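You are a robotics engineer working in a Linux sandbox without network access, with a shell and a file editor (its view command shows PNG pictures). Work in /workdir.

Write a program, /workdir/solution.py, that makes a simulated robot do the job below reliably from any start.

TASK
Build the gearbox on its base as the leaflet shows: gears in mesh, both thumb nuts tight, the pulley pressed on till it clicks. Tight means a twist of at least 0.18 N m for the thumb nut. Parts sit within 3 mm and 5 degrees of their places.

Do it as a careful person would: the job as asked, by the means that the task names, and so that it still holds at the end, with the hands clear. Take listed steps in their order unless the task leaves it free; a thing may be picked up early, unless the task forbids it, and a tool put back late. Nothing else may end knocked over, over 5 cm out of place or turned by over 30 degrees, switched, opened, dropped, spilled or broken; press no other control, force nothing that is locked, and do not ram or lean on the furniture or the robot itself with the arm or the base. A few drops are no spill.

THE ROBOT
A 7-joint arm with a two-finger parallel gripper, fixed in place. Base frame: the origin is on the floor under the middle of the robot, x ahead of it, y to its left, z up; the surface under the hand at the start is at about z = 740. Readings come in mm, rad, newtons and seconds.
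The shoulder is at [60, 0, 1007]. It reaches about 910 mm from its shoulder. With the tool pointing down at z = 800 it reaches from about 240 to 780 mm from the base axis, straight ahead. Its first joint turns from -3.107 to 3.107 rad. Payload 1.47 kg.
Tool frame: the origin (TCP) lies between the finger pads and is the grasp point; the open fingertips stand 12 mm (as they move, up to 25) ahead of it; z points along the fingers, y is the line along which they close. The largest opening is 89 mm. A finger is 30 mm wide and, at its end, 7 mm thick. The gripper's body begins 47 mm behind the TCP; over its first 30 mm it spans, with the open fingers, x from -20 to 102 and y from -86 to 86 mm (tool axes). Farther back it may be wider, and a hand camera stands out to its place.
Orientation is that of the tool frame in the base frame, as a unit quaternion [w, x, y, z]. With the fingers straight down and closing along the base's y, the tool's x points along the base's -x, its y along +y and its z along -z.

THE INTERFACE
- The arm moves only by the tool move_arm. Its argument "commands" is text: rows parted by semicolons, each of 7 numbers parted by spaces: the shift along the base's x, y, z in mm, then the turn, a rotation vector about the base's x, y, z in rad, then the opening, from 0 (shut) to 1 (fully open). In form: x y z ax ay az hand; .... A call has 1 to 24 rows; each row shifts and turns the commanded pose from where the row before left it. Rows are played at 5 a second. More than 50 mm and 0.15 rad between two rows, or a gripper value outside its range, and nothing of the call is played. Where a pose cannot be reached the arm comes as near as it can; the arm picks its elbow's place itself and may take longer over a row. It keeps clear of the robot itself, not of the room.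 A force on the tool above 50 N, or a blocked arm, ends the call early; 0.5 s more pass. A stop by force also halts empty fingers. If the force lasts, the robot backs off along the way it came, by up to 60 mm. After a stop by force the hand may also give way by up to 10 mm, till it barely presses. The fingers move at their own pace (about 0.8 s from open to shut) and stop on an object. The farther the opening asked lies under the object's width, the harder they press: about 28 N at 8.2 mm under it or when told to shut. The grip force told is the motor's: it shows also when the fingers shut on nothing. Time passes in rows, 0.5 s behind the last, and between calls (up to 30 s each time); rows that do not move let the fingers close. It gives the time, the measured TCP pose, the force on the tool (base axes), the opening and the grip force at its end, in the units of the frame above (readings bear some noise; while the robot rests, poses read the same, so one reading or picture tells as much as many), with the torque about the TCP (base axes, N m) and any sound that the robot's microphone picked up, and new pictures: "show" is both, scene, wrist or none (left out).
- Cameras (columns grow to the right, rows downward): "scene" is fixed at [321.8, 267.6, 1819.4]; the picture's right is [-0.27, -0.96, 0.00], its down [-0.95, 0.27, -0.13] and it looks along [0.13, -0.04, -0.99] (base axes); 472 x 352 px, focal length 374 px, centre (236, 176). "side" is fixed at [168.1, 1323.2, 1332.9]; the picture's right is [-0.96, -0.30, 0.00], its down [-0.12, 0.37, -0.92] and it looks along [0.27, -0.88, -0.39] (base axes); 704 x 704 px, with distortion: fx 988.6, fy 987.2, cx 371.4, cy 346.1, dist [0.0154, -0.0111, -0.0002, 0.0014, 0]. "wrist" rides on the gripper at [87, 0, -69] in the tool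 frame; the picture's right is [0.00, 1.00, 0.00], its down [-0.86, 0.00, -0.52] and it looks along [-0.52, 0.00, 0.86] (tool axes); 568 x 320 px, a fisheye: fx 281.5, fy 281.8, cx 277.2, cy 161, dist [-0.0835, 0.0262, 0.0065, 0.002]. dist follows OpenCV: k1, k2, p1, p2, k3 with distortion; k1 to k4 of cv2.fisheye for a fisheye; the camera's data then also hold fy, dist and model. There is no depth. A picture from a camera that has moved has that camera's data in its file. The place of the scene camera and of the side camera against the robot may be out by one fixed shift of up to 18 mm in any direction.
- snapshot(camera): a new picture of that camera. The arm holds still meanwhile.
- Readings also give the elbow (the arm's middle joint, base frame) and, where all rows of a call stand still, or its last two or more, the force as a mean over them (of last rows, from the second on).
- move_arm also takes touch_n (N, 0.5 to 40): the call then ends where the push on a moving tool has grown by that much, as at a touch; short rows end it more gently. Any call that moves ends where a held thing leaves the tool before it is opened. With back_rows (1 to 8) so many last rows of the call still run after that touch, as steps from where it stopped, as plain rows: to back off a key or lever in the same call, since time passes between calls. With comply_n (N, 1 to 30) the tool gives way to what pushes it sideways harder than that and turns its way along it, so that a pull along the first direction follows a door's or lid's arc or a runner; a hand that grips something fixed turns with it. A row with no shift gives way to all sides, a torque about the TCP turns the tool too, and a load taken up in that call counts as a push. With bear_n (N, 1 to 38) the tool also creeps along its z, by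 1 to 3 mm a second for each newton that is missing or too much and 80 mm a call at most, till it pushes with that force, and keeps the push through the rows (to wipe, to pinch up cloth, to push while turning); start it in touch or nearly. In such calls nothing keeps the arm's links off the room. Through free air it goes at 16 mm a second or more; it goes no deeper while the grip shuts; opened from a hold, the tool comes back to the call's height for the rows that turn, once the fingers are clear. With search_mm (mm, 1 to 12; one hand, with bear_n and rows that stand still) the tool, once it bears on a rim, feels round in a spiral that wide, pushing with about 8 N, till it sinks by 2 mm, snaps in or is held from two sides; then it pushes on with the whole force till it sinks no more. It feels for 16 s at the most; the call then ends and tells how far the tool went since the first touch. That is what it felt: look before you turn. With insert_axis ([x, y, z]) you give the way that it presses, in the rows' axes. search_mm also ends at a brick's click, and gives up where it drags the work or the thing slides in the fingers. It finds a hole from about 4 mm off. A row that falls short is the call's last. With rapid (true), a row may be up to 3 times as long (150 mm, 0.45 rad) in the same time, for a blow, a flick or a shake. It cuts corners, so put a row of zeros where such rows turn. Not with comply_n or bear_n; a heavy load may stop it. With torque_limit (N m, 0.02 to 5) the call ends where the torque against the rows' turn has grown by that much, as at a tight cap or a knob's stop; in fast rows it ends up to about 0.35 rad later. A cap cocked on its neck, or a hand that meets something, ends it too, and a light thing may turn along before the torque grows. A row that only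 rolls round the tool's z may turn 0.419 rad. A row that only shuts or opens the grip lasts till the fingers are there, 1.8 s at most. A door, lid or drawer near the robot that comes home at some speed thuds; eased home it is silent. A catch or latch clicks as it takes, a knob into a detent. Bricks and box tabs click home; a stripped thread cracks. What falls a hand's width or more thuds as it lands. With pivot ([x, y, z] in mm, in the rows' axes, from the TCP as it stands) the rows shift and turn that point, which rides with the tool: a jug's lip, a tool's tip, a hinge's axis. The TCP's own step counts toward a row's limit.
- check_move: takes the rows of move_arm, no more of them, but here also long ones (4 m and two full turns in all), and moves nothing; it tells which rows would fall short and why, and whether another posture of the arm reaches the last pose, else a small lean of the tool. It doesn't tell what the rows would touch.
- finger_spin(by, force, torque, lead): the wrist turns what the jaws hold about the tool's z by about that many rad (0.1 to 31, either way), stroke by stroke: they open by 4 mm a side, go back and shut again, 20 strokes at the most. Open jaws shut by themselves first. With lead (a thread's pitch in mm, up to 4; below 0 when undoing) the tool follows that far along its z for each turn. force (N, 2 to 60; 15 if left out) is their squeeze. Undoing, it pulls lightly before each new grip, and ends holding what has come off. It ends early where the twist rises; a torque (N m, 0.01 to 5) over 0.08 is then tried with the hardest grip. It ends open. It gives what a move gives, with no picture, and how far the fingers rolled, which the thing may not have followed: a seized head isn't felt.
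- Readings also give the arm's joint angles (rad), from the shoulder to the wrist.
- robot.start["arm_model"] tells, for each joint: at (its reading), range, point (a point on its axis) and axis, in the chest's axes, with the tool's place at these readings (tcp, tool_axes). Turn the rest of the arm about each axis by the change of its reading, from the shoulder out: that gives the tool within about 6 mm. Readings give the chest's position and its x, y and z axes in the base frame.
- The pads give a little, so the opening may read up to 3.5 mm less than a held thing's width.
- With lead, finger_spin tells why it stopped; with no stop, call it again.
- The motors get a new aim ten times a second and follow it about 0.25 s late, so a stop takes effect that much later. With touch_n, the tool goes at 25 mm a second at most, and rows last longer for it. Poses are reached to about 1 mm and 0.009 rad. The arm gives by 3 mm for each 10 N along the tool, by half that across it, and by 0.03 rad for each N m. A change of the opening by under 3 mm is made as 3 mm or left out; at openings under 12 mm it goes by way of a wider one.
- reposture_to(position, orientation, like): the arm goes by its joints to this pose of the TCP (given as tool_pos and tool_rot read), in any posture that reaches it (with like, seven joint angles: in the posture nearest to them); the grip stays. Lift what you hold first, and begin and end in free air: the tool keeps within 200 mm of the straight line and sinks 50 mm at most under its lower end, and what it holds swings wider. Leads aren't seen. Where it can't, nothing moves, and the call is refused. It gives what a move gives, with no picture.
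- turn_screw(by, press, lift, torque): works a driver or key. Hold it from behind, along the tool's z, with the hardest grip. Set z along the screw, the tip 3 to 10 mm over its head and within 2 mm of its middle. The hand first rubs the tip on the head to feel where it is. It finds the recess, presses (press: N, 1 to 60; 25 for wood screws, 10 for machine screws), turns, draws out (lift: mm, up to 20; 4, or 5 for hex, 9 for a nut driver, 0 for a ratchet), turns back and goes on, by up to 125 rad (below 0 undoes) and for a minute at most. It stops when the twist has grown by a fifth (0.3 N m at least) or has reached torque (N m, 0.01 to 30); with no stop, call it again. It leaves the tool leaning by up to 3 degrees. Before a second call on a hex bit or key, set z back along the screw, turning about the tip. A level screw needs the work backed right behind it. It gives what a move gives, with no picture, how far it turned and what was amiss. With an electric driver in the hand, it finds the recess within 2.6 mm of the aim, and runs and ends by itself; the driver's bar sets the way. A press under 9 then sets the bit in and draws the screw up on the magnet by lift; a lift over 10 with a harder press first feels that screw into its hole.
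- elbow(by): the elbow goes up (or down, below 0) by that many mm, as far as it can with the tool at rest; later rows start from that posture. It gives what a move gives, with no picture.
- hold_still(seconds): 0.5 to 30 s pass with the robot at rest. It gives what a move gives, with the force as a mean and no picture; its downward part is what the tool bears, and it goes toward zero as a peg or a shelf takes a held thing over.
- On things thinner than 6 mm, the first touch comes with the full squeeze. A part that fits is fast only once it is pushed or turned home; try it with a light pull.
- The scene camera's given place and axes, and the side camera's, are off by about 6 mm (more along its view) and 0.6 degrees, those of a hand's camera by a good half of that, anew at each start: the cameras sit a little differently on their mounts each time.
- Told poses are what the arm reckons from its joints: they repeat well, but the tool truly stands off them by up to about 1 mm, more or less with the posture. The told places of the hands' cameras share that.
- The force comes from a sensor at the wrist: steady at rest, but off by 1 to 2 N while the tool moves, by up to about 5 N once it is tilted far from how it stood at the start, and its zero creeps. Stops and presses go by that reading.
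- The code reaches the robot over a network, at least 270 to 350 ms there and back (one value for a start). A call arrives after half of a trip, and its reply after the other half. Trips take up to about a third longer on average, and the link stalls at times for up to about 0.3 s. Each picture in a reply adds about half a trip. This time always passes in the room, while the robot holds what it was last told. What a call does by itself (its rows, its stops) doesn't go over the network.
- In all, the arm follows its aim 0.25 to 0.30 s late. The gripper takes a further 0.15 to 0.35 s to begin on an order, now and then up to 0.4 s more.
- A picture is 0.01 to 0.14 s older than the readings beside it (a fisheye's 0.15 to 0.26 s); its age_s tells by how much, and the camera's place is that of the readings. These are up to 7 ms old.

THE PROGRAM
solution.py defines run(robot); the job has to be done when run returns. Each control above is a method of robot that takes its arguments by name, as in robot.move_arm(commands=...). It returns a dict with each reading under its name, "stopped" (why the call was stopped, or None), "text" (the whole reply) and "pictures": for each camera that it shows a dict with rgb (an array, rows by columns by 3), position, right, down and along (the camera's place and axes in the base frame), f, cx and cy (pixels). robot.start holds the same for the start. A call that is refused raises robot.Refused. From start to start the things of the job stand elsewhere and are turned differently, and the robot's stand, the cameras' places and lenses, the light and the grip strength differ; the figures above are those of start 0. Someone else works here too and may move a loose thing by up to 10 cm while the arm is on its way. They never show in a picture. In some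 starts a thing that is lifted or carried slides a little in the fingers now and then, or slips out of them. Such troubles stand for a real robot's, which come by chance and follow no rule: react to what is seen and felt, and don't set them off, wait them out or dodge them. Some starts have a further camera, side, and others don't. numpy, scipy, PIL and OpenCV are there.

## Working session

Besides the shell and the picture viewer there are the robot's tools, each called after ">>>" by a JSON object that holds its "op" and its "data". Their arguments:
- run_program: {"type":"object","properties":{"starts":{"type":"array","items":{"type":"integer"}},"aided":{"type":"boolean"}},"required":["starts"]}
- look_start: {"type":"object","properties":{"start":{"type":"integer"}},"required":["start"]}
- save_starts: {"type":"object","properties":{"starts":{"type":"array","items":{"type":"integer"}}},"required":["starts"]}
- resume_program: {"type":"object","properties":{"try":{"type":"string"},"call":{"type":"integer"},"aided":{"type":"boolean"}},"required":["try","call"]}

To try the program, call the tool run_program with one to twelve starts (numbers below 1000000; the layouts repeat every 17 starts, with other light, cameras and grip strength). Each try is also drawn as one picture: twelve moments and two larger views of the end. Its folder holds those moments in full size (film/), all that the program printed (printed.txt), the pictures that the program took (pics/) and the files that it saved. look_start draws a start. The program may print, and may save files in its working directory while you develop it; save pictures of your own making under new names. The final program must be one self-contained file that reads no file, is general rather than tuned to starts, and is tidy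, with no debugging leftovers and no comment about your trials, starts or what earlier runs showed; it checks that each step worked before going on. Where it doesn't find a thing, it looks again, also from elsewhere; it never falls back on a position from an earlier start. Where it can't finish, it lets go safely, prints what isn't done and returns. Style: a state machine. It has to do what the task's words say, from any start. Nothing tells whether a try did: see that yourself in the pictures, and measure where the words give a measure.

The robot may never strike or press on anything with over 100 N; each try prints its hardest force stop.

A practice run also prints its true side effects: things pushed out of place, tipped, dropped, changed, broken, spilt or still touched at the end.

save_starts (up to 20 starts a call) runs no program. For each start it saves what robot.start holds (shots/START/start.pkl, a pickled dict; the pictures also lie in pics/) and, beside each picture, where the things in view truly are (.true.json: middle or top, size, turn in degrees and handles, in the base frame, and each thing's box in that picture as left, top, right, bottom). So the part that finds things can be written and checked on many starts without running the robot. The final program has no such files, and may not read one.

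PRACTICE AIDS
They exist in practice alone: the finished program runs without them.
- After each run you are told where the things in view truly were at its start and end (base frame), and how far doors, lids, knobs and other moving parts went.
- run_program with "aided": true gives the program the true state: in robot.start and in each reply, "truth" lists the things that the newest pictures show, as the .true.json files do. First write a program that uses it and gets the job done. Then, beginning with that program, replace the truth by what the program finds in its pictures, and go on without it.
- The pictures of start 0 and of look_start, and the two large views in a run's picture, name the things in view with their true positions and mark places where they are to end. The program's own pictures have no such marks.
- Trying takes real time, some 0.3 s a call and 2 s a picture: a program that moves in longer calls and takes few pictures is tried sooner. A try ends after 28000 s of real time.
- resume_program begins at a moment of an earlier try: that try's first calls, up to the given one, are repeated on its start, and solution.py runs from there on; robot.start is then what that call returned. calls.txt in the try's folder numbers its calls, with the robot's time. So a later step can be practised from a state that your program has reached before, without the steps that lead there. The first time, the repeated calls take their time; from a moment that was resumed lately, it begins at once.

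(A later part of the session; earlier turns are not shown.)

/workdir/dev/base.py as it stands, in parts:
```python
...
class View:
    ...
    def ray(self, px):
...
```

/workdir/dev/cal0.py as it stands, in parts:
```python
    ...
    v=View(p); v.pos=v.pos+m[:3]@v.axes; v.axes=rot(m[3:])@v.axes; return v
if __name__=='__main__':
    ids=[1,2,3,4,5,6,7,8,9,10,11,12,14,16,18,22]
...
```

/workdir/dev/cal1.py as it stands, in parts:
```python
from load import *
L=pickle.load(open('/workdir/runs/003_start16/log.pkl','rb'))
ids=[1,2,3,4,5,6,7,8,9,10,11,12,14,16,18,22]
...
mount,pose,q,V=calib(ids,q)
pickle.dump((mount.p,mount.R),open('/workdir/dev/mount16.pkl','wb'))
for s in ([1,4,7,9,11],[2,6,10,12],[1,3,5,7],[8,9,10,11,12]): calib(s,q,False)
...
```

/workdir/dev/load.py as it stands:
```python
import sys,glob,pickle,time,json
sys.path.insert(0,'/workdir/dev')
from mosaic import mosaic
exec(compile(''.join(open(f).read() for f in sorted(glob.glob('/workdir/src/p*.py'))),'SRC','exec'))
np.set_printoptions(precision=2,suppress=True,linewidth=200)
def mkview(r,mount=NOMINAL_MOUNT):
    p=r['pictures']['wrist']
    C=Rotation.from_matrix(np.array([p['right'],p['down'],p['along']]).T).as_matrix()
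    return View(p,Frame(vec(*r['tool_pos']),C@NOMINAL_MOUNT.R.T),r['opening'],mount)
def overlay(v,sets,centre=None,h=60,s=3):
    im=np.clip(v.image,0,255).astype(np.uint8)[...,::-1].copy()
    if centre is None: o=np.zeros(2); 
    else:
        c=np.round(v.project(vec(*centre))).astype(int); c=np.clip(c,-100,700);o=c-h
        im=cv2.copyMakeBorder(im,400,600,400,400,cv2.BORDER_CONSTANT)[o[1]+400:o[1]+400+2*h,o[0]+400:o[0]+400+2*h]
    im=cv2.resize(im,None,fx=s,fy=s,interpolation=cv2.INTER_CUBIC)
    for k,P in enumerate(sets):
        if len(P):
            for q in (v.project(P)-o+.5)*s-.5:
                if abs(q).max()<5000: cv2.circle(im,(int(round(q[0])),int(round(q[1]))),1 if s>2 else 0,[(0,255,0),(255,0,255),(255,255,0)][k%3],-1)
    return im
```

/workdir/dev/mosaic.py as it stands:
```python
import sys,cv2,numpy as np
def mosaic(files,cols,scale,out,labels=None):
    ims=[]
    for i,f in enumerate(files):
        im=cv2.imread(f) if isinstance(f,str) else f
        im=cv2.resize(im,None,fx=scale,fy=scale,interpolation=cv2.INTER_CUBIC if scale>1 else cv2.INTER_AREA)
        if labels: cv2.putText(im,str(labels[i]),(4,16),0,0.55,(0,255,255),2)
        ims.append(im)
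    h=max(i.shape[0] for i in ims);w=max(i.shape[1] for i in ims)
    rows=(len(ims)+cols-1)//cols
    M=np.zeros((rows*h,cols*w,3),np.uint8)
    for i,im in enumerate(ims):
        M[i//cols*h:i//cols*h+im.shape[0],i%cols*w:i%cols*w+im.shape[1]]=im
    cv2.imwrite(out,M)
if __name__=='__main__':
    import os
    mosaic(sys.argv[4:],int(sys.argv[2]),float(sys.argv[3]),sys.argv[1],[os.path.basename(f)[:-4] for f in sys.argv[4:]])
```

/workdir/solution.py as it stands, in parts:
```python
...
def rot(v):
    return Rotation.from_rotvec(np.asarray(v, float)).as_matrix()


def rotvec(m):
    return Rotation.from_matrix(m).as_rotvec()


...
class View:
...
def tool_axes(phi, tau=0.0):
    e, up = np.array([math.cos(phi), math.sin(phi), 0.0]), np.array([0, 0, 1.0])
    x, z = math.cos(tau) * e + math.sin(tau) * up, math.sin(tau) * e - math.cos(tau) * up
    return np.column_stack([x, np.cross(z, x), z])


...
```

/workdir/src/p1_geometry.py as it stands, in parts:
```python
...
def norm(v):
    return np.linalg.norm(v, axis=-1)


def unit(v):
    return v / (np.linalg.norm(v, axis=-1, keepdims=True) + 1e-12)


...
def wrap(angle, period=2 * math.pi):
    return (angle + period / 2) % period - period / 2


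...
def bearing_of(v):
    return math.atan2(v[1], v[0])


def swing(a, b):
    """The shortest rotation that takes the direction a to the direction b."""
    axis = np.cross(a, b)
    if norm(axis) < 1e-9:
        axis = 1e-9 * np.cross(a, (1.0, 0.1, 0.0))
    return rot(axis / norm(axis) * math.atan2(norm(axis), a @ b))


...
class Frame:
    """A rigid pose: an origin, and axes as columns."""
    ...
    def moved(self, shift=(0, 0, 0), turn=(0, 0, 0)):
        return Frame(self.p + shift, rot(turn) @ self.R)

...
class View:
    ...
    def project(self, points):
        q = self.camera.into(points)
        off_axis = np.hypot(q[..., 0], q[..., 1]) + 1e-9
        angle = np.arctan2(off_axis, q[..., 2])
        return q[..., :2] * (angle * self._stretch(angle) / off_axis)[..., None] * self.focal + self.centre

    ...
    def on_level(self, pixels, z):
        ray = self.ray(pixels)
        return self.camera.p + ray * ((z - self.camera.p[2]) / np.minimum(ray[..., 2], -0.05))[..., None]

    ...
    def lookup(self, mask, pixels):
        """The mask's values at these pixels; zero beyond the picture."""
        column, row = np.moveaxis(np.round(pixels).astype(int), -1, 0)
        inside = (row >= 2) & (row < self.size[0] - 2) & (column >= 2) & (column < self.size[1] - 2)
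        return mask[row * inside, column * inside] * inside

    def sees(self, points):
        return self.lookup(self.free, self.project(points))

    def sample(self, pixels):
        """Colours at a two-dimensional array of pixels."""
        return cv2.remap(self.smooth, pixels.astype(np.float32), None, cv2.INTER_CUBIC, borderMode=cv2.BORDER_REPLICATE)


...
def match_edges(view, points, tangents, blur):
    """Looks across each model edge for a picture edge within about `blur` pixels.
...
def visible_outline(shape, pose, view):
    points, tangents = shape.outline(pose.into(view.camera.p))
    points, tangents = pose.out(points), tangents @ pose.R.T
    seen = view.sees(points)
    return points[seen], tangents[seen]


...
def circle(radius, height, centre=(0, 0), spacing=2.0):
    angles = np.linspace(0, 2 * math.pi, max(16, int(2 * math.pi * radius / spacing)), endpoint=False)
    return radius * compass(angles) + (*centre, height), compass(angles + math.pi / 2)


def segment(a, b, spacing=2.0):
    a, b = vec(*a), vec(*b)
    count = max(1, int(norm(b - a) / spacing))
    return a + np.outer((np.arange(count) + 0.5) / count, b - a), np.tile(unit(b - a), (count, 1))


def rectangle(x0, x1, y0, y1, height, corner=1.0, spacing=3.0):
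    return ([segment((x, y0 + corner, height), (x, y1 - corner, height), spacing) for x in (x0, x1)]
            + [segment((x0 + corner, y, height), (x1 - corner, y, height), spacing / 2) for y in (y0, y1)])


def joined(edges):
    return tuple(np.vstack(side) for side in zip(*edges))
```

View /workdir/view/a.png

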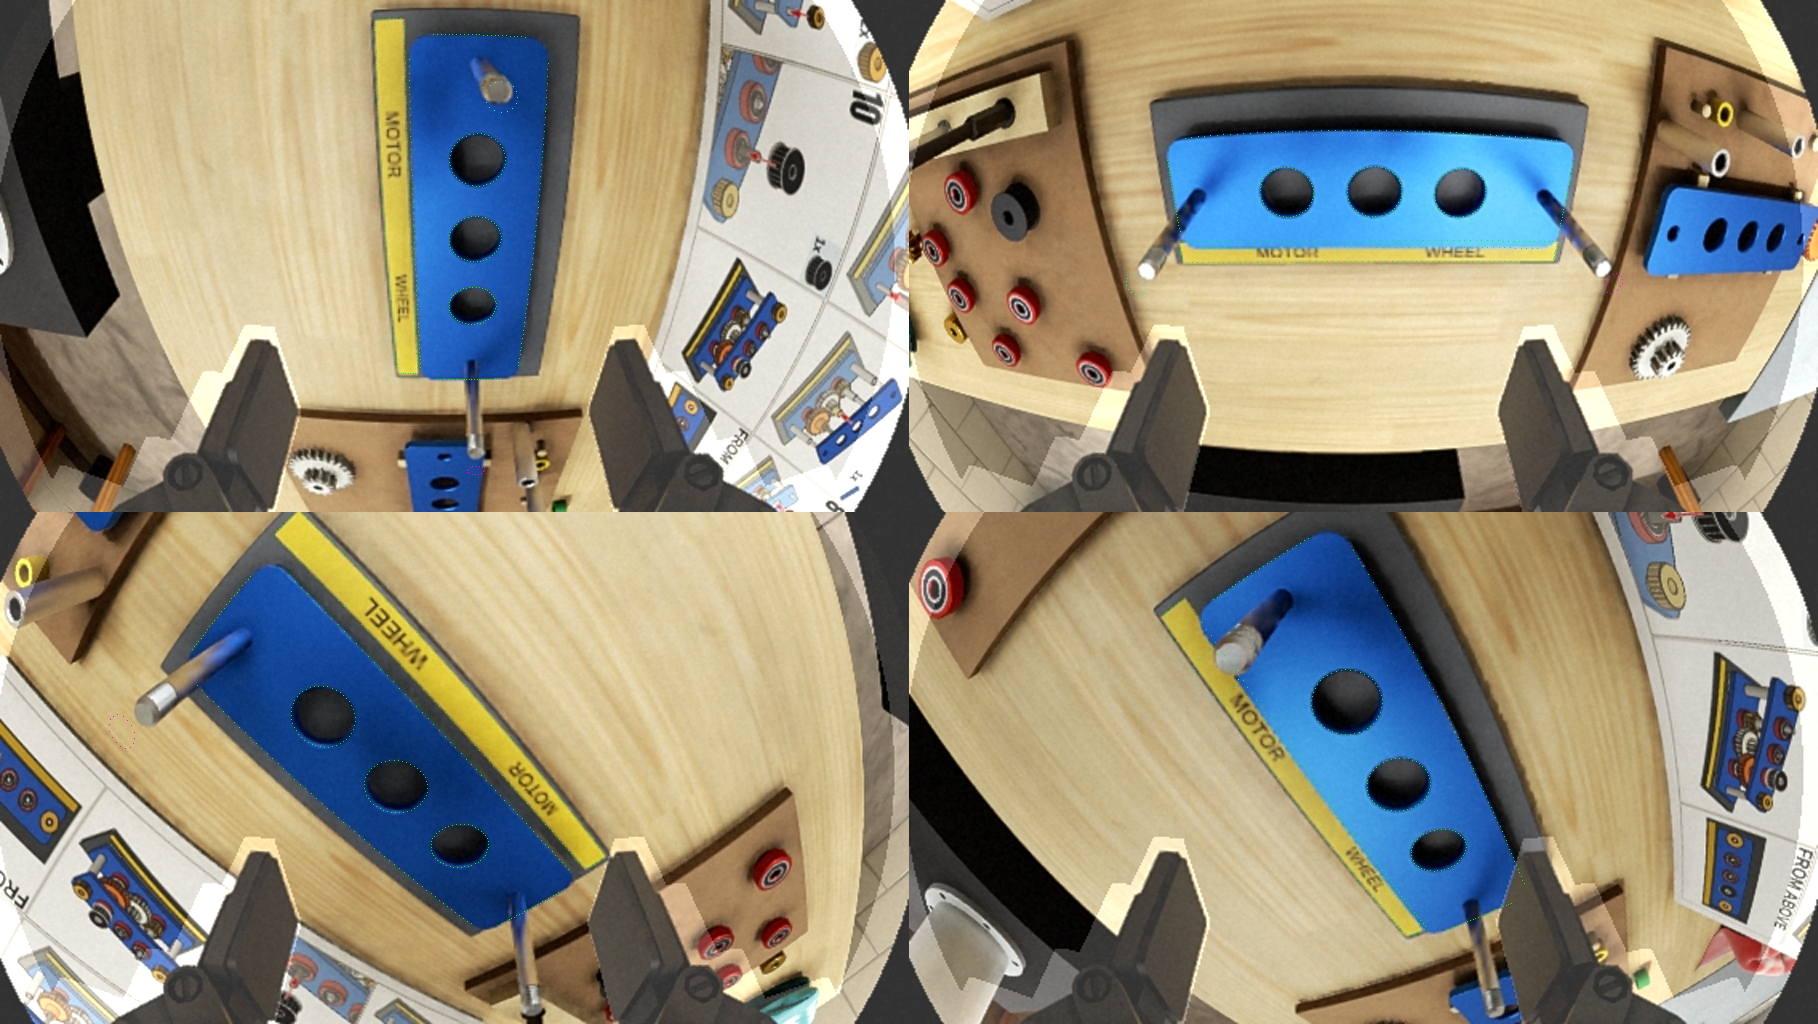

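```bash
cd /workdir/dev && cat > meas.py <<'E'
from load import *
L=pickle.load(open('/workdir/runs/003_start16/log.pkl','rb'))
mount=Frame(*pickle.load(open('mount16.pkl','rb')))
V={i:mkview(r,mount) for i,r in enumerate(L) if 'wrist' in (r.get('pictures') or {})}
def fitcirc(c,r,ids,half=None,blurs=(3,2.5,2,1.5,1,.8,.8),fixxy=False):
    x=vec(*c,r)
    for blur in blurs:
        J=[];o=[];w=[]
        for i in ids:
            v=V[i];P,T=circle(x[3],0,spacing=.8);D=unit(P);P=P+x[:3];k=v.sees(P)
            if half: k&=half*(D@unit((v.camera.p-x[:3])*(1,1,0)))>0.2
            if k.sum()<3: continue
            S,off,ww=match_edges(v,P[k],T[k],blur);J.append(np.c_[S*((0,0,1) if fixxy else 1),np.sum(S*D[k],1)]);o.append(off);w.append(ww)
        J=np.vstack(J);o=np.hstack(o);w=np.hstack(w)
        x+=np.linalg.solve(J.T*w@J+np.eye(4),J.T@(w*o))
    return x,round(w.mean(),2)
def side(i,c,z0,z1,hw,s=6):
    # picture mapped on the vertical plane through the axis, facing the camera
    v=V[i];d=unit((v.camera.p-vec(*c,0))*(1,1,0));t=np.cross(UP,d)
    Z,U=np.meshgrid(np.arange(z1,z0,-1/s),np.arange(-hw,hw,1/s),indexing='ij')
    im=np.clip(v.sample(v.project(vec(*c,0)+Z[...,None]*UP+U[...,None]*t)),0,255)
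    im=(255*(im/255)**.7).astype(np.uint8)[...,::-1].copy()
    for z in range(z0,z1,2):
        y=(z1-z)*s;cv2.line(im,(0,y),(10 if z%10==0 else 4,y),(255,0,0))
        if z%10==0: cv2.putText(im,str(z),(11,y+4),0,.35,(255,0,0))
    for u in range(-hw,hw,2):
        cv2.line(im,((u+hw)*s,0),((u+hw)*s,10 if u%10==0 else 4),(255,0,0))
    return im
def top(i,c,hw,s=8):
    v=V[i];X,Y=np.meshgrid(np.arange(-hw,hw,1/s),np.arange(-hw,hw,1/s),indexing='ij')
    im=np.clip(v.sample(v.project(vec(*c)+np.stack([X,Y,0*X],-1))),0,255)
    im=(255*(im/255)**.7).astype(np.uint8)[...,::-1].copy()
    for u in range(-hw,hw,2):
        cv2.circle(im,((u+hw)*s,hw*s),1,(255,0,0),-1);cv2.circle(im,(hw*s,(u+hw)*s),1,(255,0,0),-1)
    return im
if __name__=='__main__':
  for n,c,rs,ids in [('bearing',(360,160,764),(4.6,6.6,9.3,11.6,14),(78,79,80)),('plain top',(542,220,822),(3,),(102,103,104,108,109,110)),('plain collar',(542,220,766),(7,),(102,103,104,108,109)),
    ('standoff',(542,-256,799),(4.7,7),(127,128,129,121)),('narrow',(543,-224,763),(4.7,7),(127,128,129)),('double',(393,-305,775),(4.6,9.5),(116,117,122,123)),('double low',(393,-305,762),(23.5,),(116,117,122,123)),
    ('output',(466,-436,764),(6,10),(139,140,141)),('output low',(466,-436,751),(23.5,),(139,140,141)),('pinion top',(463,331,818),(3,),(96,97,98)),('pinion sh',(463,331,790),(6.5,),(96,97,98)),
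    ('stud',(485,50,826),(3.2,),(1,2,3,4,5,11,12)),('stud',(485,-110,826),(3.2,),(3,4,5,6,7,8,9)),('plate',(470,-280,767),(12,),(121,122,123)),('plate',(470,-318.4,767),(12,),(121,122,123)),('plate',(470,-360,767),(5,),(121,122,123))]:
    for r in rs: print(n,*fitcirc(c,r,ids,blurs=(2,2,1.5,1.5,1,1,.8,.8) if n!='stud' else (5,4,3,3,2,2,1.5,1,1)))
  def tri(obs):
    A=np.zeros((3,3));b=np.zeros(3)
    for i,g in obs:
        v=V[i];c=np.round(v.project(vec(*g))).astype(int);h=28
        pa=cv2.GaussianBlur(v.image.sum(2),(0,0),3)-cv2.GaussianBlur(v.image.sum(2),(0,0),7);pa=pa[c[1]-h:c[1]+h,c[0]-h:c[0]+h]
        px=np.array(np.unravel_index(pa.argmin(),pa.shape))[::-1]+c-h
        r=v.ray(px);M=np.eye(3)-np.outer(r,r);A+=M;b+=M@v.camera.p
    return np.linalg.solve(A,b)
  n=tri([(i,(372,347,756)) for i in (90,91,92)]);print('nut',n,fitcirc(n,4.5,(90,91,92)),fitcirc(n,15,(90,91,92)))
  for z in (765,768,771): print('pulley',fitcirc((480,175,z),17,(84,85,86,78),half=-1,blurs=(8,6,4,3,2,1,1)),fitcirc((480,175,z),5,(84,85,86),blurs=(8,6,4,3,2,1,1)))
  ims=[side(90,(463,331),736,826,20),side(96,(463,331),736,826,20),side(104,(542,220),750,840,20),side(110,(542,160),750,840,20),side(86,(542,160),750,840,20),side(8,(485,-110),750,840,20),side(10,(485,50),750,840,20)]
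  A=np.hstack(ims)
  B=np.hstack([top(139,(466,-436,764),14,10),top(122,(393,-305,775),20,7),top(108,(542,160,796),14,10),top(110,(542,160,796),14,10),top(84,(542,160,796),14,10),top(11,(485,8.4,762),14,10)])
  cv2.imwrite('/workdir/view/a.png',np.vstack([A,B]))
E
python3 meas.py
```

```text
bearing [359.96 160.   764.69   4.5 ] 0.86
bearing [359.94 160.13 764.91   6.3 ] 0.93
bearing [359.93 160.12 764.86   9.2 ] 0.93
bearing [359.91 160.16 764.97  11.07] 0.92
bearing [359.75 160.05 764.41  13.65] 0.76
plain top [542.29 219.76 822.87   2.81] 0.45
plain collar [542.38 219.41 764.7    7.09] 0.59
standoff [ 541.8  -256.2   798.73    4.31] 0.85
standoff [ 541.81 -256.05  799.05    6.9 ] 0.66
narrow [ 542.82 -224.62  763.29    4.25] 0.87
narrow [ 542.97 -224.33  763.36    6.98] 0.91
double [ 393.58 -305.23  774.36    4.11] 0.74
double [ 393.51 -305.22  775.02    9.05] 0.38
double low [ 393.58 -305.23  760.97   23.12] 0.5
output [ 465.14 -436.61  763.9     5.82] 0.75
output [ 465.49 -436.19  763.85   10.77] 0.56
output low [ 465.54 -436.29  750.21   23.  ] 0.57
pinion top [463.25 330.17 817.28   2.88] 0.67
pinion sh [463.28 330.02 787.97   5.78] 0.51
stud [484.88  49.78 825.23   2.97] 0.71
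stud [ 485.14 -109.98  825.47    3.  ] 0.74
plate [ 469.57 -279.54  765.96   11.94] 0.66
plate [ 469.61 -318.36  766.05   11.95] 0.6
plate [ 469.64 -360.02  766.48    5.07] 0.62
nut [371.72 335.03 754.71] (array([371.96, 334.8 , 754.64,   4.44]), np.float64(0.9)) (array([372.  , 335.  , 754.39,  13.96]), np.float64(0.73))
pulley (array([481.87, 177.51, 765.31,  16.11]), np.float64(0.88)) (array([481.65, 177.78, 765.92,   4.6 ]), np.float64(0.91))
pulley (array([481.87, 177.51, 765.3 ,  16.11]), np.float64(0.88)) (array([481.66, 177.78, 765.92,   4.6 ]), np.float64(0.9))
pulley (array([481.87, 177.51, 765.31,  16.11]), np.float64(0.88)) (array([480.43, 173.28, 768.77,  10.25]), np.float64(0.35))
```

View /workdir/view/a.png

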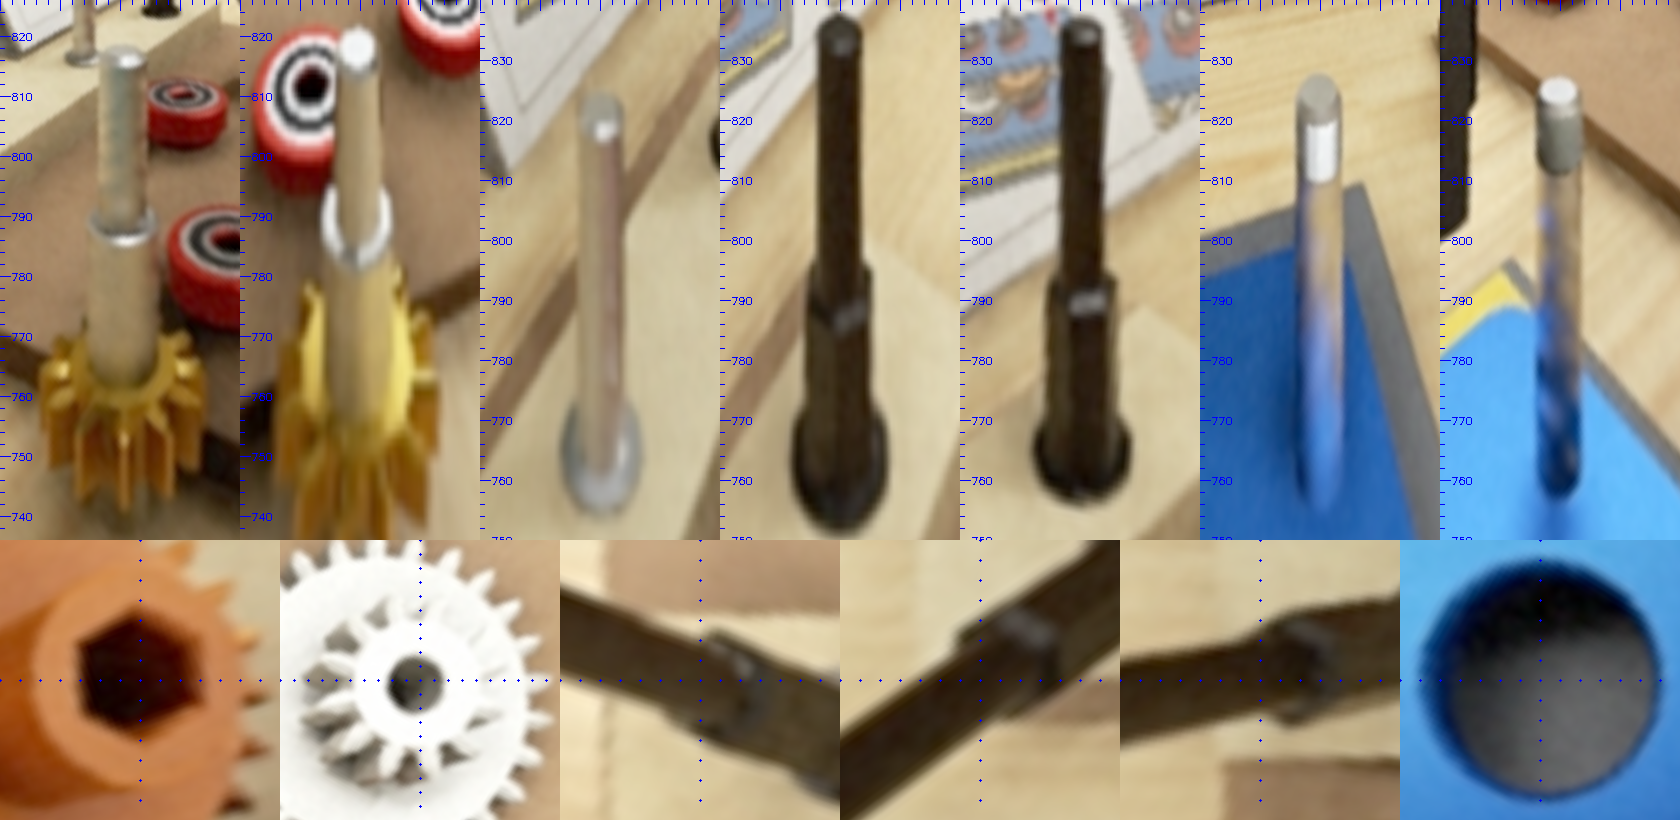

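```bash
cd /workdir
cat > src/p2_shapes.py <<'E'

# ---------------------------------------------------------------- the parts of the kit

HOLE_PITCH = 38.45
STUD_Y = 80.0
BASE_HEIGHT = 22.0
BOARD_HEIGHT = 11.0


class Base:
    """The base's blue deck and its yellow label; x runs away from the label, y towards MOTOR."""
    deck = joined([circle(11.93, 0, (0, y * HOLE_PITCH)) for y in (-1, 0, 1)] + rectangle(-28, 28, -92.8, 92.8, 0, corner=9))
    label = joined(rectangle(-43, -30.66, -100.1, 100.1, -11.7, spacing=1.5))

    def outline(self, eye):
        points, tangents = self.label
        crossing = points + (eye - points) * (-points[:, 2:] / (eye[2] - points[:, 2:]))
        shown = (abs(crossing[:, 0]) > 29.5) | (abs(crossing[:, 1]) > 95)
        return joined([self.deck, (points[shown], tangents[shown])])


BASE = Base()

E
cat > src/p3_vision.py <<'E'

# ---------------------------------------------------------------- finding the base and calibrating

def find_base(view):
    r, g, b = np.moveaxis(view.smooth + 4, -1, 0)
    blue = (b > 1.5 * r) & (b > 1.1 * g) & (b > 40) & view.free
    yellow = (g > 1.8 * b) & (r > 1.8 * b) & (g > 0.7 * r)
    best, best_share = None, 0.4
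    for contour in cv2.findContours(blue.astype(np.uint8), cv2.RETR_EXTERNAL, cv2.CHAIN_APPROX_NONE)[0]:
        spots = view.on_level(contour[:, 0], TABLE_Z + BASE_HEIGHT)
        centre, (a, b), angle = cv2.minAreaRect(spots[:, :2].astype(np.float32))
        if 165 < max(a, b) < 215 and 45 < min(a, b) < 75:
            for quarter in range(4):
                pose = Frame(vec(*centre, TABLE_Z + BASE_HEIGHT), rot(UP * (angle + 90 * quarter) * DEG))
                share = max(view.lookup(yellow, view.project(pose.out(segment((x, -90, -11.7), (x, 90, -11.7))[0]))).mean() for x in (-40, -37, -34))
                if share > best_share:
                    best, best_share = pose, share
    return best


def calibrate(views, base):
    """Fits the base's pose and the camera's seat on the hand to pictures from several sides."""
    mount = NOMINAL_MOUNT
    for blur in (12, 10, 8, 6, 5, 4, 3, 2, 1.5, 1, 0.8, 0.8):
        rows, offsets, weights = [], [], []
        for view in views:
            view.camera = view.tool @ mount
            points, tangents = visible_outline(BASE, base, view)
            sensitivity, offset, weight = match_edges(view, points, tangents, blur)
            rows.append(np.hstack([sensitivity, np.cross(points - base.p, sensitivity), -sensitivity @ view.tool.R,
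                                   -np.cross(points - view.camera.p, sensitivity) @ view.tool.R]))
            offsets.append(offset)
            weights.append(weight)
        rows, offsets, weights = np.vstack(rows), np.hstack(offsets), np.hstack(weights)
        damping = np.diag(blur ** 2 * vec(1, 1, 10, 1e6, 1e6, 1e3, 1, 1, 1, 1e6, 1e6, 1e6) * (1 if blur > 2 else 0.001))
        step = np.linalg.solve(rows.T * weights @ rows + damping, rows.T @ (weights * offsets))
        base, mount = base.moved(step[:3], step[3:6]), mount.moved(step[6:9], step[9:])
    return base, mount, weights.mean()

E
cat > src/p5_arm.py <<'E'

# ---------------------------------------------------------------- moving the arm

SHOULDER = vec(60, 0, 1007)
WRIST_REACH = 638.0
HEADING_RANGE = 140 * DEG


def azimuth(point):
    return bearing_of(point - SHOULDER)


def heading_of(pose):
    """The tool's heading, counted so that the last joint stays away from its ends."""
    outward = azimuth(pose.p)
    return outward + wrap(bearing_of(swing(pose.axis, -UP) @ pose.R[:, 0]) - outward)


def within_reach(pose):
    flange = pose.p - 247 * pose.axis - SHOULDER
    wrist = flange - 76 * unit(flange - (flange @ pose.axis) * pose.axis)
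    return 190 < norm(wrist) < WRIST_REACH and abs(heading_of(pose) - azimuth(pose.p)) < HEADING_RANGE


class Arm:
    """Turns goal poses into rows, and keeps track of the pose that the motors were last told."""

    def __init__(self, robot):
        self.robot = robot
        self.mount = NOMINAL_MOUNT
        self.sounds = ""
        self.note(robot.start)
        self.aim, self.grip = self.pose, self.opening
        rough = azimuth(self.pose.p) - robot.start["joint angles"][6]
        self.heading = rough + wrap(heading_of(self.pose) - rough)

    def note(self, reply):
        self.reply = reply
        self.pose = Frame(vec(*reply["tool_pos"]), Rotation.from_quat(np.roll(reply["tool_rot"], -1)).as_matrix())
        self.opening = float(reply["opening"])
        self.force = vec(*reply["contact_force"])

    def view(self, reply=None):
        picture = (reply or self.reply)["pictures"]["wrist"]
        axes = Rotation.from_matrix(np.column_stack([picture[k] for k in ("right", "down", "along")])).as_matrix()
        return View(picture, Frame(self.pose.p, axes @ NOMINAL_MOUNT.R.T), self.opening, self.mount)

    def path(self, goals, step=40.0, turn=0.14):
        """Poses, with their headings, at most one row apart from the aim through the goals."""
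        poses = [(self.aim, self.heading)]
        for goal in goals:
            start, heading = poses[-1]
            a = np.r_[start.p, rotvec(swing(-UP, start.axis)), heading]
            b = np.r_[goal.p, rotvec(swing(-UP, goal.axis)), heading_of(goal)]
            count = max(1, math.ceil(norm((b - a)[:3]) / step), math.ceil((norm((b - a)[3:6]) + abs(b - a)[6]) / turn))
            for x in np.linspace(a, b, count + 1)[1:]:
                poses.append((Frame(x[:3], rot(x[3:6]) @ tool_axes(x[6])), x[6]))
        return poses

    def rows(self, poses):
        grip = float(np.clip(self.grip / FULL_OPENING, 0, 1))
        return "; ".join(" ".join(f"{v:.5f}" for v in (*(b.p - a.p), *rotvec(b.R @ a.R.T), grip))
                         for (a, _), (b, _) in zip(poses, poses[1:]))

    def move(self, *goals, grip=None, step=40.0, turn=0.14, rest=0, look=False, **options):
        """Goes through the goals; tells whether it got to the end without a stop."""
        self.grip = self.grip if grip is None else grip
        poses = self.path(goals, step, turn)
        poses += poses[-1:] * max(rest, 2 * look, not goals)
        for first in range(0, len(poses) - 1, 24):
            leg = poses[first:first + 25]
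            if look and first + 25 >= len(poses):
                options["show"] = "wrist"
            self.note(self.robot.move_arm(commands=self.rows(leg), **options))
            self.aim, self.heading = leg[-1]
            if self.reply["stopped"]:
                self.resync()
                return False
        if norm(self.force) < 4:
            gain = 0.3 if norm(self.pose.p - self.aim.p) < 2 else 1.0
            self.aim = self.aim.moved(gain * (self.pose.p - self.aim.p), gain * rotvec(self.pose.R @ self.aim.R.T))
        return True

    def resync(self):
        self.aim, self.heading = self.pose, heading_of(self.pose)

E
cat > dev/spy.py <<'E'


LOG = []


class Spy:
    def __init__(self, robot):
        self._r, self.start, self.Refused = robot, robot.start, robot.Refused
        self.tag = ""

    def __getattr__(self, name):
        def call(**kw):
            r = getattr(self._r, name)(**kw)
            LOG.append(dict(r, call=name, kw=kw, tag=self.tag))
            return r
        return call


_run = main if "main" in globals() else run


def run(robot):
    import pickle
    try:
        _run(Spy(robot))
    finally:
        for r in LOG:
            for p in (r.get("pictures") or {}).values():
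                p["png"] = cv2.imencode(".png", np.asarray(p.pop("rgb")))[1]
        pickle.dump(LOG, open("log.pkl", "wb"))
E
cat >> dev/load.py <<'E'
def loadlog(n):
    d=glob.glob('/workdir/runs/%03d_*'%n)[0]
    L=pickle.load(open(d+'/log.pkl','rb'))
    for r in L:
        for p in (r.get('pictures') or {}).values():
            if 'png' in p: p['rgb']=cv2.imdecode(p.pop('png'),-1)
    return L
def haspic(r): return 'wrist' in (r.get('pictures') or {})
E
cat > dev/exp3.py <<'E'

def main(robot):
    a = Arm(robot)
    robot.tag = "over"
    a.move(Frame(vec(470, 50, 1020), tool_axes(0, 25 * DEG)), grip=89, look=True)
    base = find_base(a.view())
    robot.tag = "cal"
    views = []
    for x, y, z, heading, pitch in [(0, -60, 100, 90, 35), (-10, -25, 95, 125, 0), (25, 10, 115, 65, -15), (-10, 0, 95, 0, 0), (25, -10, 115, -65, -15), (-10, 25, 95, -125, 0), (0, 60, 100, -90, 35)]:
        a.move(Frame(base.p + (x, y, z), tool_axes(heading * DEG, pitch * DEG)), look=True)
        views.append(a.view())
    base, a.mount, score = calibrate(views, base)
    print(base.p.round(1), (rotvec(base.R) * 1e3).round(1), (a.mount.p - NOMINAL_MOUNT.p).round(1), round(score, 2))
    robot.tag = "survey"
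    for y in np.arange(-420, 461, 80):
        goal = Frame(base.p + (-20, y, 130), tool_axes(-90 * DEG, 20 * DEG))
        while not within_reach(goal):
            goal = goal.moved((-5, 0, 0), (0, 0, 0.01))
        a.move(goal, look=True)
E
cat > dev/build.sh <<'E'
#!/bin/bash
# build.sh final | [dev files]
cd /workdir
if [ "$1" == final ]; then cat src/p*.py > solution.py; else cat src/p*.py "$@" dev/spy.py > solution.py; fi
python3 -c "import ast;ast.parse(open('/workdir/solution.py').read())" && wc -l solution.py
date
E
chmod +x dev/build.sh; dev/build.sh dev/exp3.py; df -h /workdir | tail -1
```

```text
473 solution.py
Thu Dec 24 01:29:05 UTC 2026
/dev/vda        252G  1.5G   80G   2% /
```

>>> {"op": "run_program", "data": {"starts": [17,18,19]}}

```text
start 17: the program ran to its end; ended at 60 s after 21 calls; force stops 0; side effects: none; picture: runs/004_start17/film.png
truly, at the start (base frame, mm): flange bearing middle [472.0, 514.0, 757.0], turned -117.0 degrees; flange bearing middle [589.0, 372.0, 757.0], turned 156.0 degrees; flange bearing middle [590.0, 325.0, 757.0], turned 95.0 degrees; flange bearing middle [518.0, 420.0, 757.0], turned -90.0 degrees; flange bearing middle [460.0, 360.0, 757.0], turned -90.0 degrees; flange bearing middle [523.0, 548.0, 746.0], turned 2.0 degrees; pinion shaft middle [630.0, 550.0, 779.0], turned 170.0 degrees; plain shaft middle [642.0, 420.0, 787.0], turned -90.0 degrees; hex shaft middle [642.0, 360.0, 794.0], turned -90.0 degrees; double gear middle [459.0, 29.0, 761.0], turned -127.0 degrees; wide spacer middle [463.0, -211.0, 746.0], turned -157.0 degrees; output gear middle [708.0, -188.0, 752.0], turned 51.0 degrees; narrow spacer middle [477.0, -113.0, 757.0], turned 69.0 degrees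; long standoff middle [521.0, 48.0, 747.0], turned -180.0 degrees; long standoff middle [642.0, -56.0, 775.0], turned -90.0 degrees; bearing plate middle [570.0, -80.0, 764.0], turned -90.0 degrees
truly, at the end (base frame, mm): flange bearing middle [472.0, 514.0, 757.0], turned -117.0 degrees; flange bearing middle [589.0, 372.0, 757.0], turned 156.0 degrees; flange bearing middle [590.0, 325.0, 757.0], turned 95.0 degrees; flange bearing middle [518.0, 420.0, 757.0], turned -90.0 degrees; flange bearing middle [460.0, 360.0, 757.0], turned -90.0 degrees; flange bearing middle [523.0, 548.0, 746.0], turned 2.0 degrees; pinion shaft middle [630.0, 550.0, 779.0], turned 170.0 degrees; plain shaft middle [642.0, 420.0, 787.0], turned -90.0 degrees; hex shaft middle [642.0, 360.0, 794.0], turned -90.0 degrees; double gear middle [459.0, 29.0, 761.0], turned -127.0 degrees; wide spacer middle [463.0, -211.0, 746.0], turned -157.0 degrees; output gear middle [708.0, -188.0, 752.0], turned 51.0 degrees; narrow spacer middle [477.0, -113.0, 757.0], turned 69.0 degrees; long standoff middle [521.0, 48.0, 747.0], turned -180.0 degrees; long standoff middle [642.0, -56.0, 775.0], turned -90.0 degrees; bearing plate middle [570.0, -80.0, 764.0], turned -90.0 degrees
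[584.4 169.9 761.4] [ 0.4  1.  -8.1] [ 1.6  1.8 -7.4] 0.84

start 18: the program ran to its end; ended at 60 s after 21 calls; force stops 0; side effects: none; picture: runs/004_start18/film.png
truly, at the start (base frame, mm): flange bearing middle [510.0, 380.0, 757.0], turned -90.0 degrees; flange bearing middle [642.0, 454.0, 746.0], turned 112.0 degrees; flange bearing middle [523.0, 308.0, 757.0], turned -155.0 degrees; flange bearing middle [568.0, 320.0, 757.0], turned -90.0 degrees; flange bearing middle [510.0, 260.0, 757.0], turned -90.0 degrees; flange bearing middle [581.0, 225.0, 757.0], turned 36.0 degrees; pinion shaft middle [701.0, 443.0, 779.0], turned 146.0 degrees; plain shaft middle [692.0, 320.0, 787.0], turned -90.0 degrees; hex shaft middle [692.0, 260.0, 794.0], turned -90.0 degrees; double gear middle [530.0, -132.0, 763.0], turned -90.0 degrees; wide spacer middle [642.0, -318.0, 746.0], turned -140.0 degrees; output gear middle [547.0, -243.0, 763.0], turned 86.0 degrees; narrow spacer middle [692.0, -204.0, 757.0], turned -90.0 degrees; long standoff middle [692.0, -108.0, 775.0], turned -90.0 degrees; long standoff middle [692.0, -156.0, 775.0], turned -90.0 degrees; bearing plate middle [620.0, -180.0, 764.0], turned -90.0 degrees
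truly, at the end (base frame, mm): flange bearing middle [510.0, 380.0, 757.0], turned -90.0 degrees; flange bearing middle [642.0, 454.0, 746.0], turned 112.0 degrees; flange bearing middle [523.0, 308.0, 757.0], turned -155.0 degrees; flange bearing middle [568.0, 320.0, 757.0], turned -90.0 degrees; flange bearing middle [510.0, 260.0, 757.0], turned -90.0 degrees; flange bearing middle [581.0, 225.0, 757.0], turned 36.0 degrees; pinion shaft middle [701.0, 443.0, 779.0], turned 146.0 degrees; plain shaft middle [692.0, 320.0, 787.0], turned -90.0 degrees; hex shaft middle [692.0, 260.0, 794.0], turned -90.0 degrees; double gear middle [530.0, -132.0, 763.0], turned -90.0 degrees; wide spacer middle [642.0, -318.0, 746.0], turned -140.0 degrees; output gear middle [547.0, -243.0, 763.0], turned 86.0 degrees; narrow spacer middle [692.0, -204.0, 757.0], turned -90.0 degrees; long standoff middle [692.0, -108.0, 775.0], turned -90.0 degrees; long standoff middle [692.0, -156.0, 775.0], turned -90.0 degrees; bearing plate middle [620.0, -180.0, 764.0], turned -90.0 degrees
[634.9  70.5 761.9] [ 1.8 -2.8 -1.4] [ 0.6 -2.   1.5] 0.82

start 19: the program ran to its end; ended at 58 s after 21 calls; force stops 0; side effects: none; picture: runs/004_start19/film.png
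truly, at the start (base frame, mm): flange bearing middle [701.0, 454.0, 746.0], turned -91.0 degrees; flange bearing middle [619.0, 446.0, 746.0], turned 178.0 degrees; flange bearing middle [510.0, 320.0, 757.0], turned -90.0 degrees; flange bearing middle [568.0, 320.0, 757.0], turned -90.0 degrees; flange bearing middle [510.0, 260.0, 757.0], turned -90.0 degrees; flange bearing middle [568.0, 260.0, 757.0], turned -90.0 degrees; pinion shaft middle [649.0, 321.0, 790.0], turned -76.0 degrees; plain shaft middle [692.0, 320.0, 787.0], turned -90.0 degrees; hex shaft middle [692.0, 260.0, 794.0], turned -90.0 degrees; double gear middle [512.0, -90.0, 763.0], turned -118.0 degrees; wide spacer middle [454.0, -229.0, 746.0], turned -140.0 degrees; output gear middle [755.0, -228.0, 752.0], turned 77.0 degrees; narrow spacer middle [692.0, -204.0, 757.0], turned -90.0 degrees; long standoff middle [692.0, -108.0, 775.0], turned -90.0 degrees; long standoff middle [564.0, -149.0, 775.0], turned 115.0 degrees; bearing plate middle [620.0, -180.0, 764.0], turned -90.0 degrees
truly, at the end (base frame, mm): flange bearing middle [701.0, 454.0, 746.0], turned -91.0 degrees; flange bearing middle [619.0, 446.0, 746.0], turned 178.0 degrees; flange bearing middle [510.0, 320.0, 757.0], turned -90.0 degrees; flange bearing middle [568.0, 320.0, 757.0], turned -90.0 degrees; flange bearing middle [510.0, 260.0, 757.0], turned -90.0 degrees; flange bearing middle [568.0, 260.0, 757.0], turned -90.0 degrees; pinion shaft middle [649.0, 321.0, 790.0], turned -76.0 degrees; plain shaft middle [692.0, 320.0, 787.0], turned -90.0 degrees; hex shaft middle [692.0, 260.0, 794.0], turned -90.0 degrees; double gear middle [512.0, -90.0, 763.0], turned -118.0 degrees; wide spacer middle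 [454.0, -229.0, 746.0], turned -140.0 degrees; output gear middle [755.0, -228.0, 752.0], turned 77.0 degrees; narrow spacer middle [692.0, -204.0, 757.0], turned -90.0 degrees; long standoff middle [692.0, -108.0, 775.0], turned -90.0 degrees; long standoff middle [564.0, -149.0, 775.0], turned 115.0 degrees; bearing plate middle [620.0, -180.0, 764.0], turned -90.0 degrees
[635.   70.3 761. ] [ 1.7 -4.1  1.4] [ 1.4  1.  -0.3] 0.83
```

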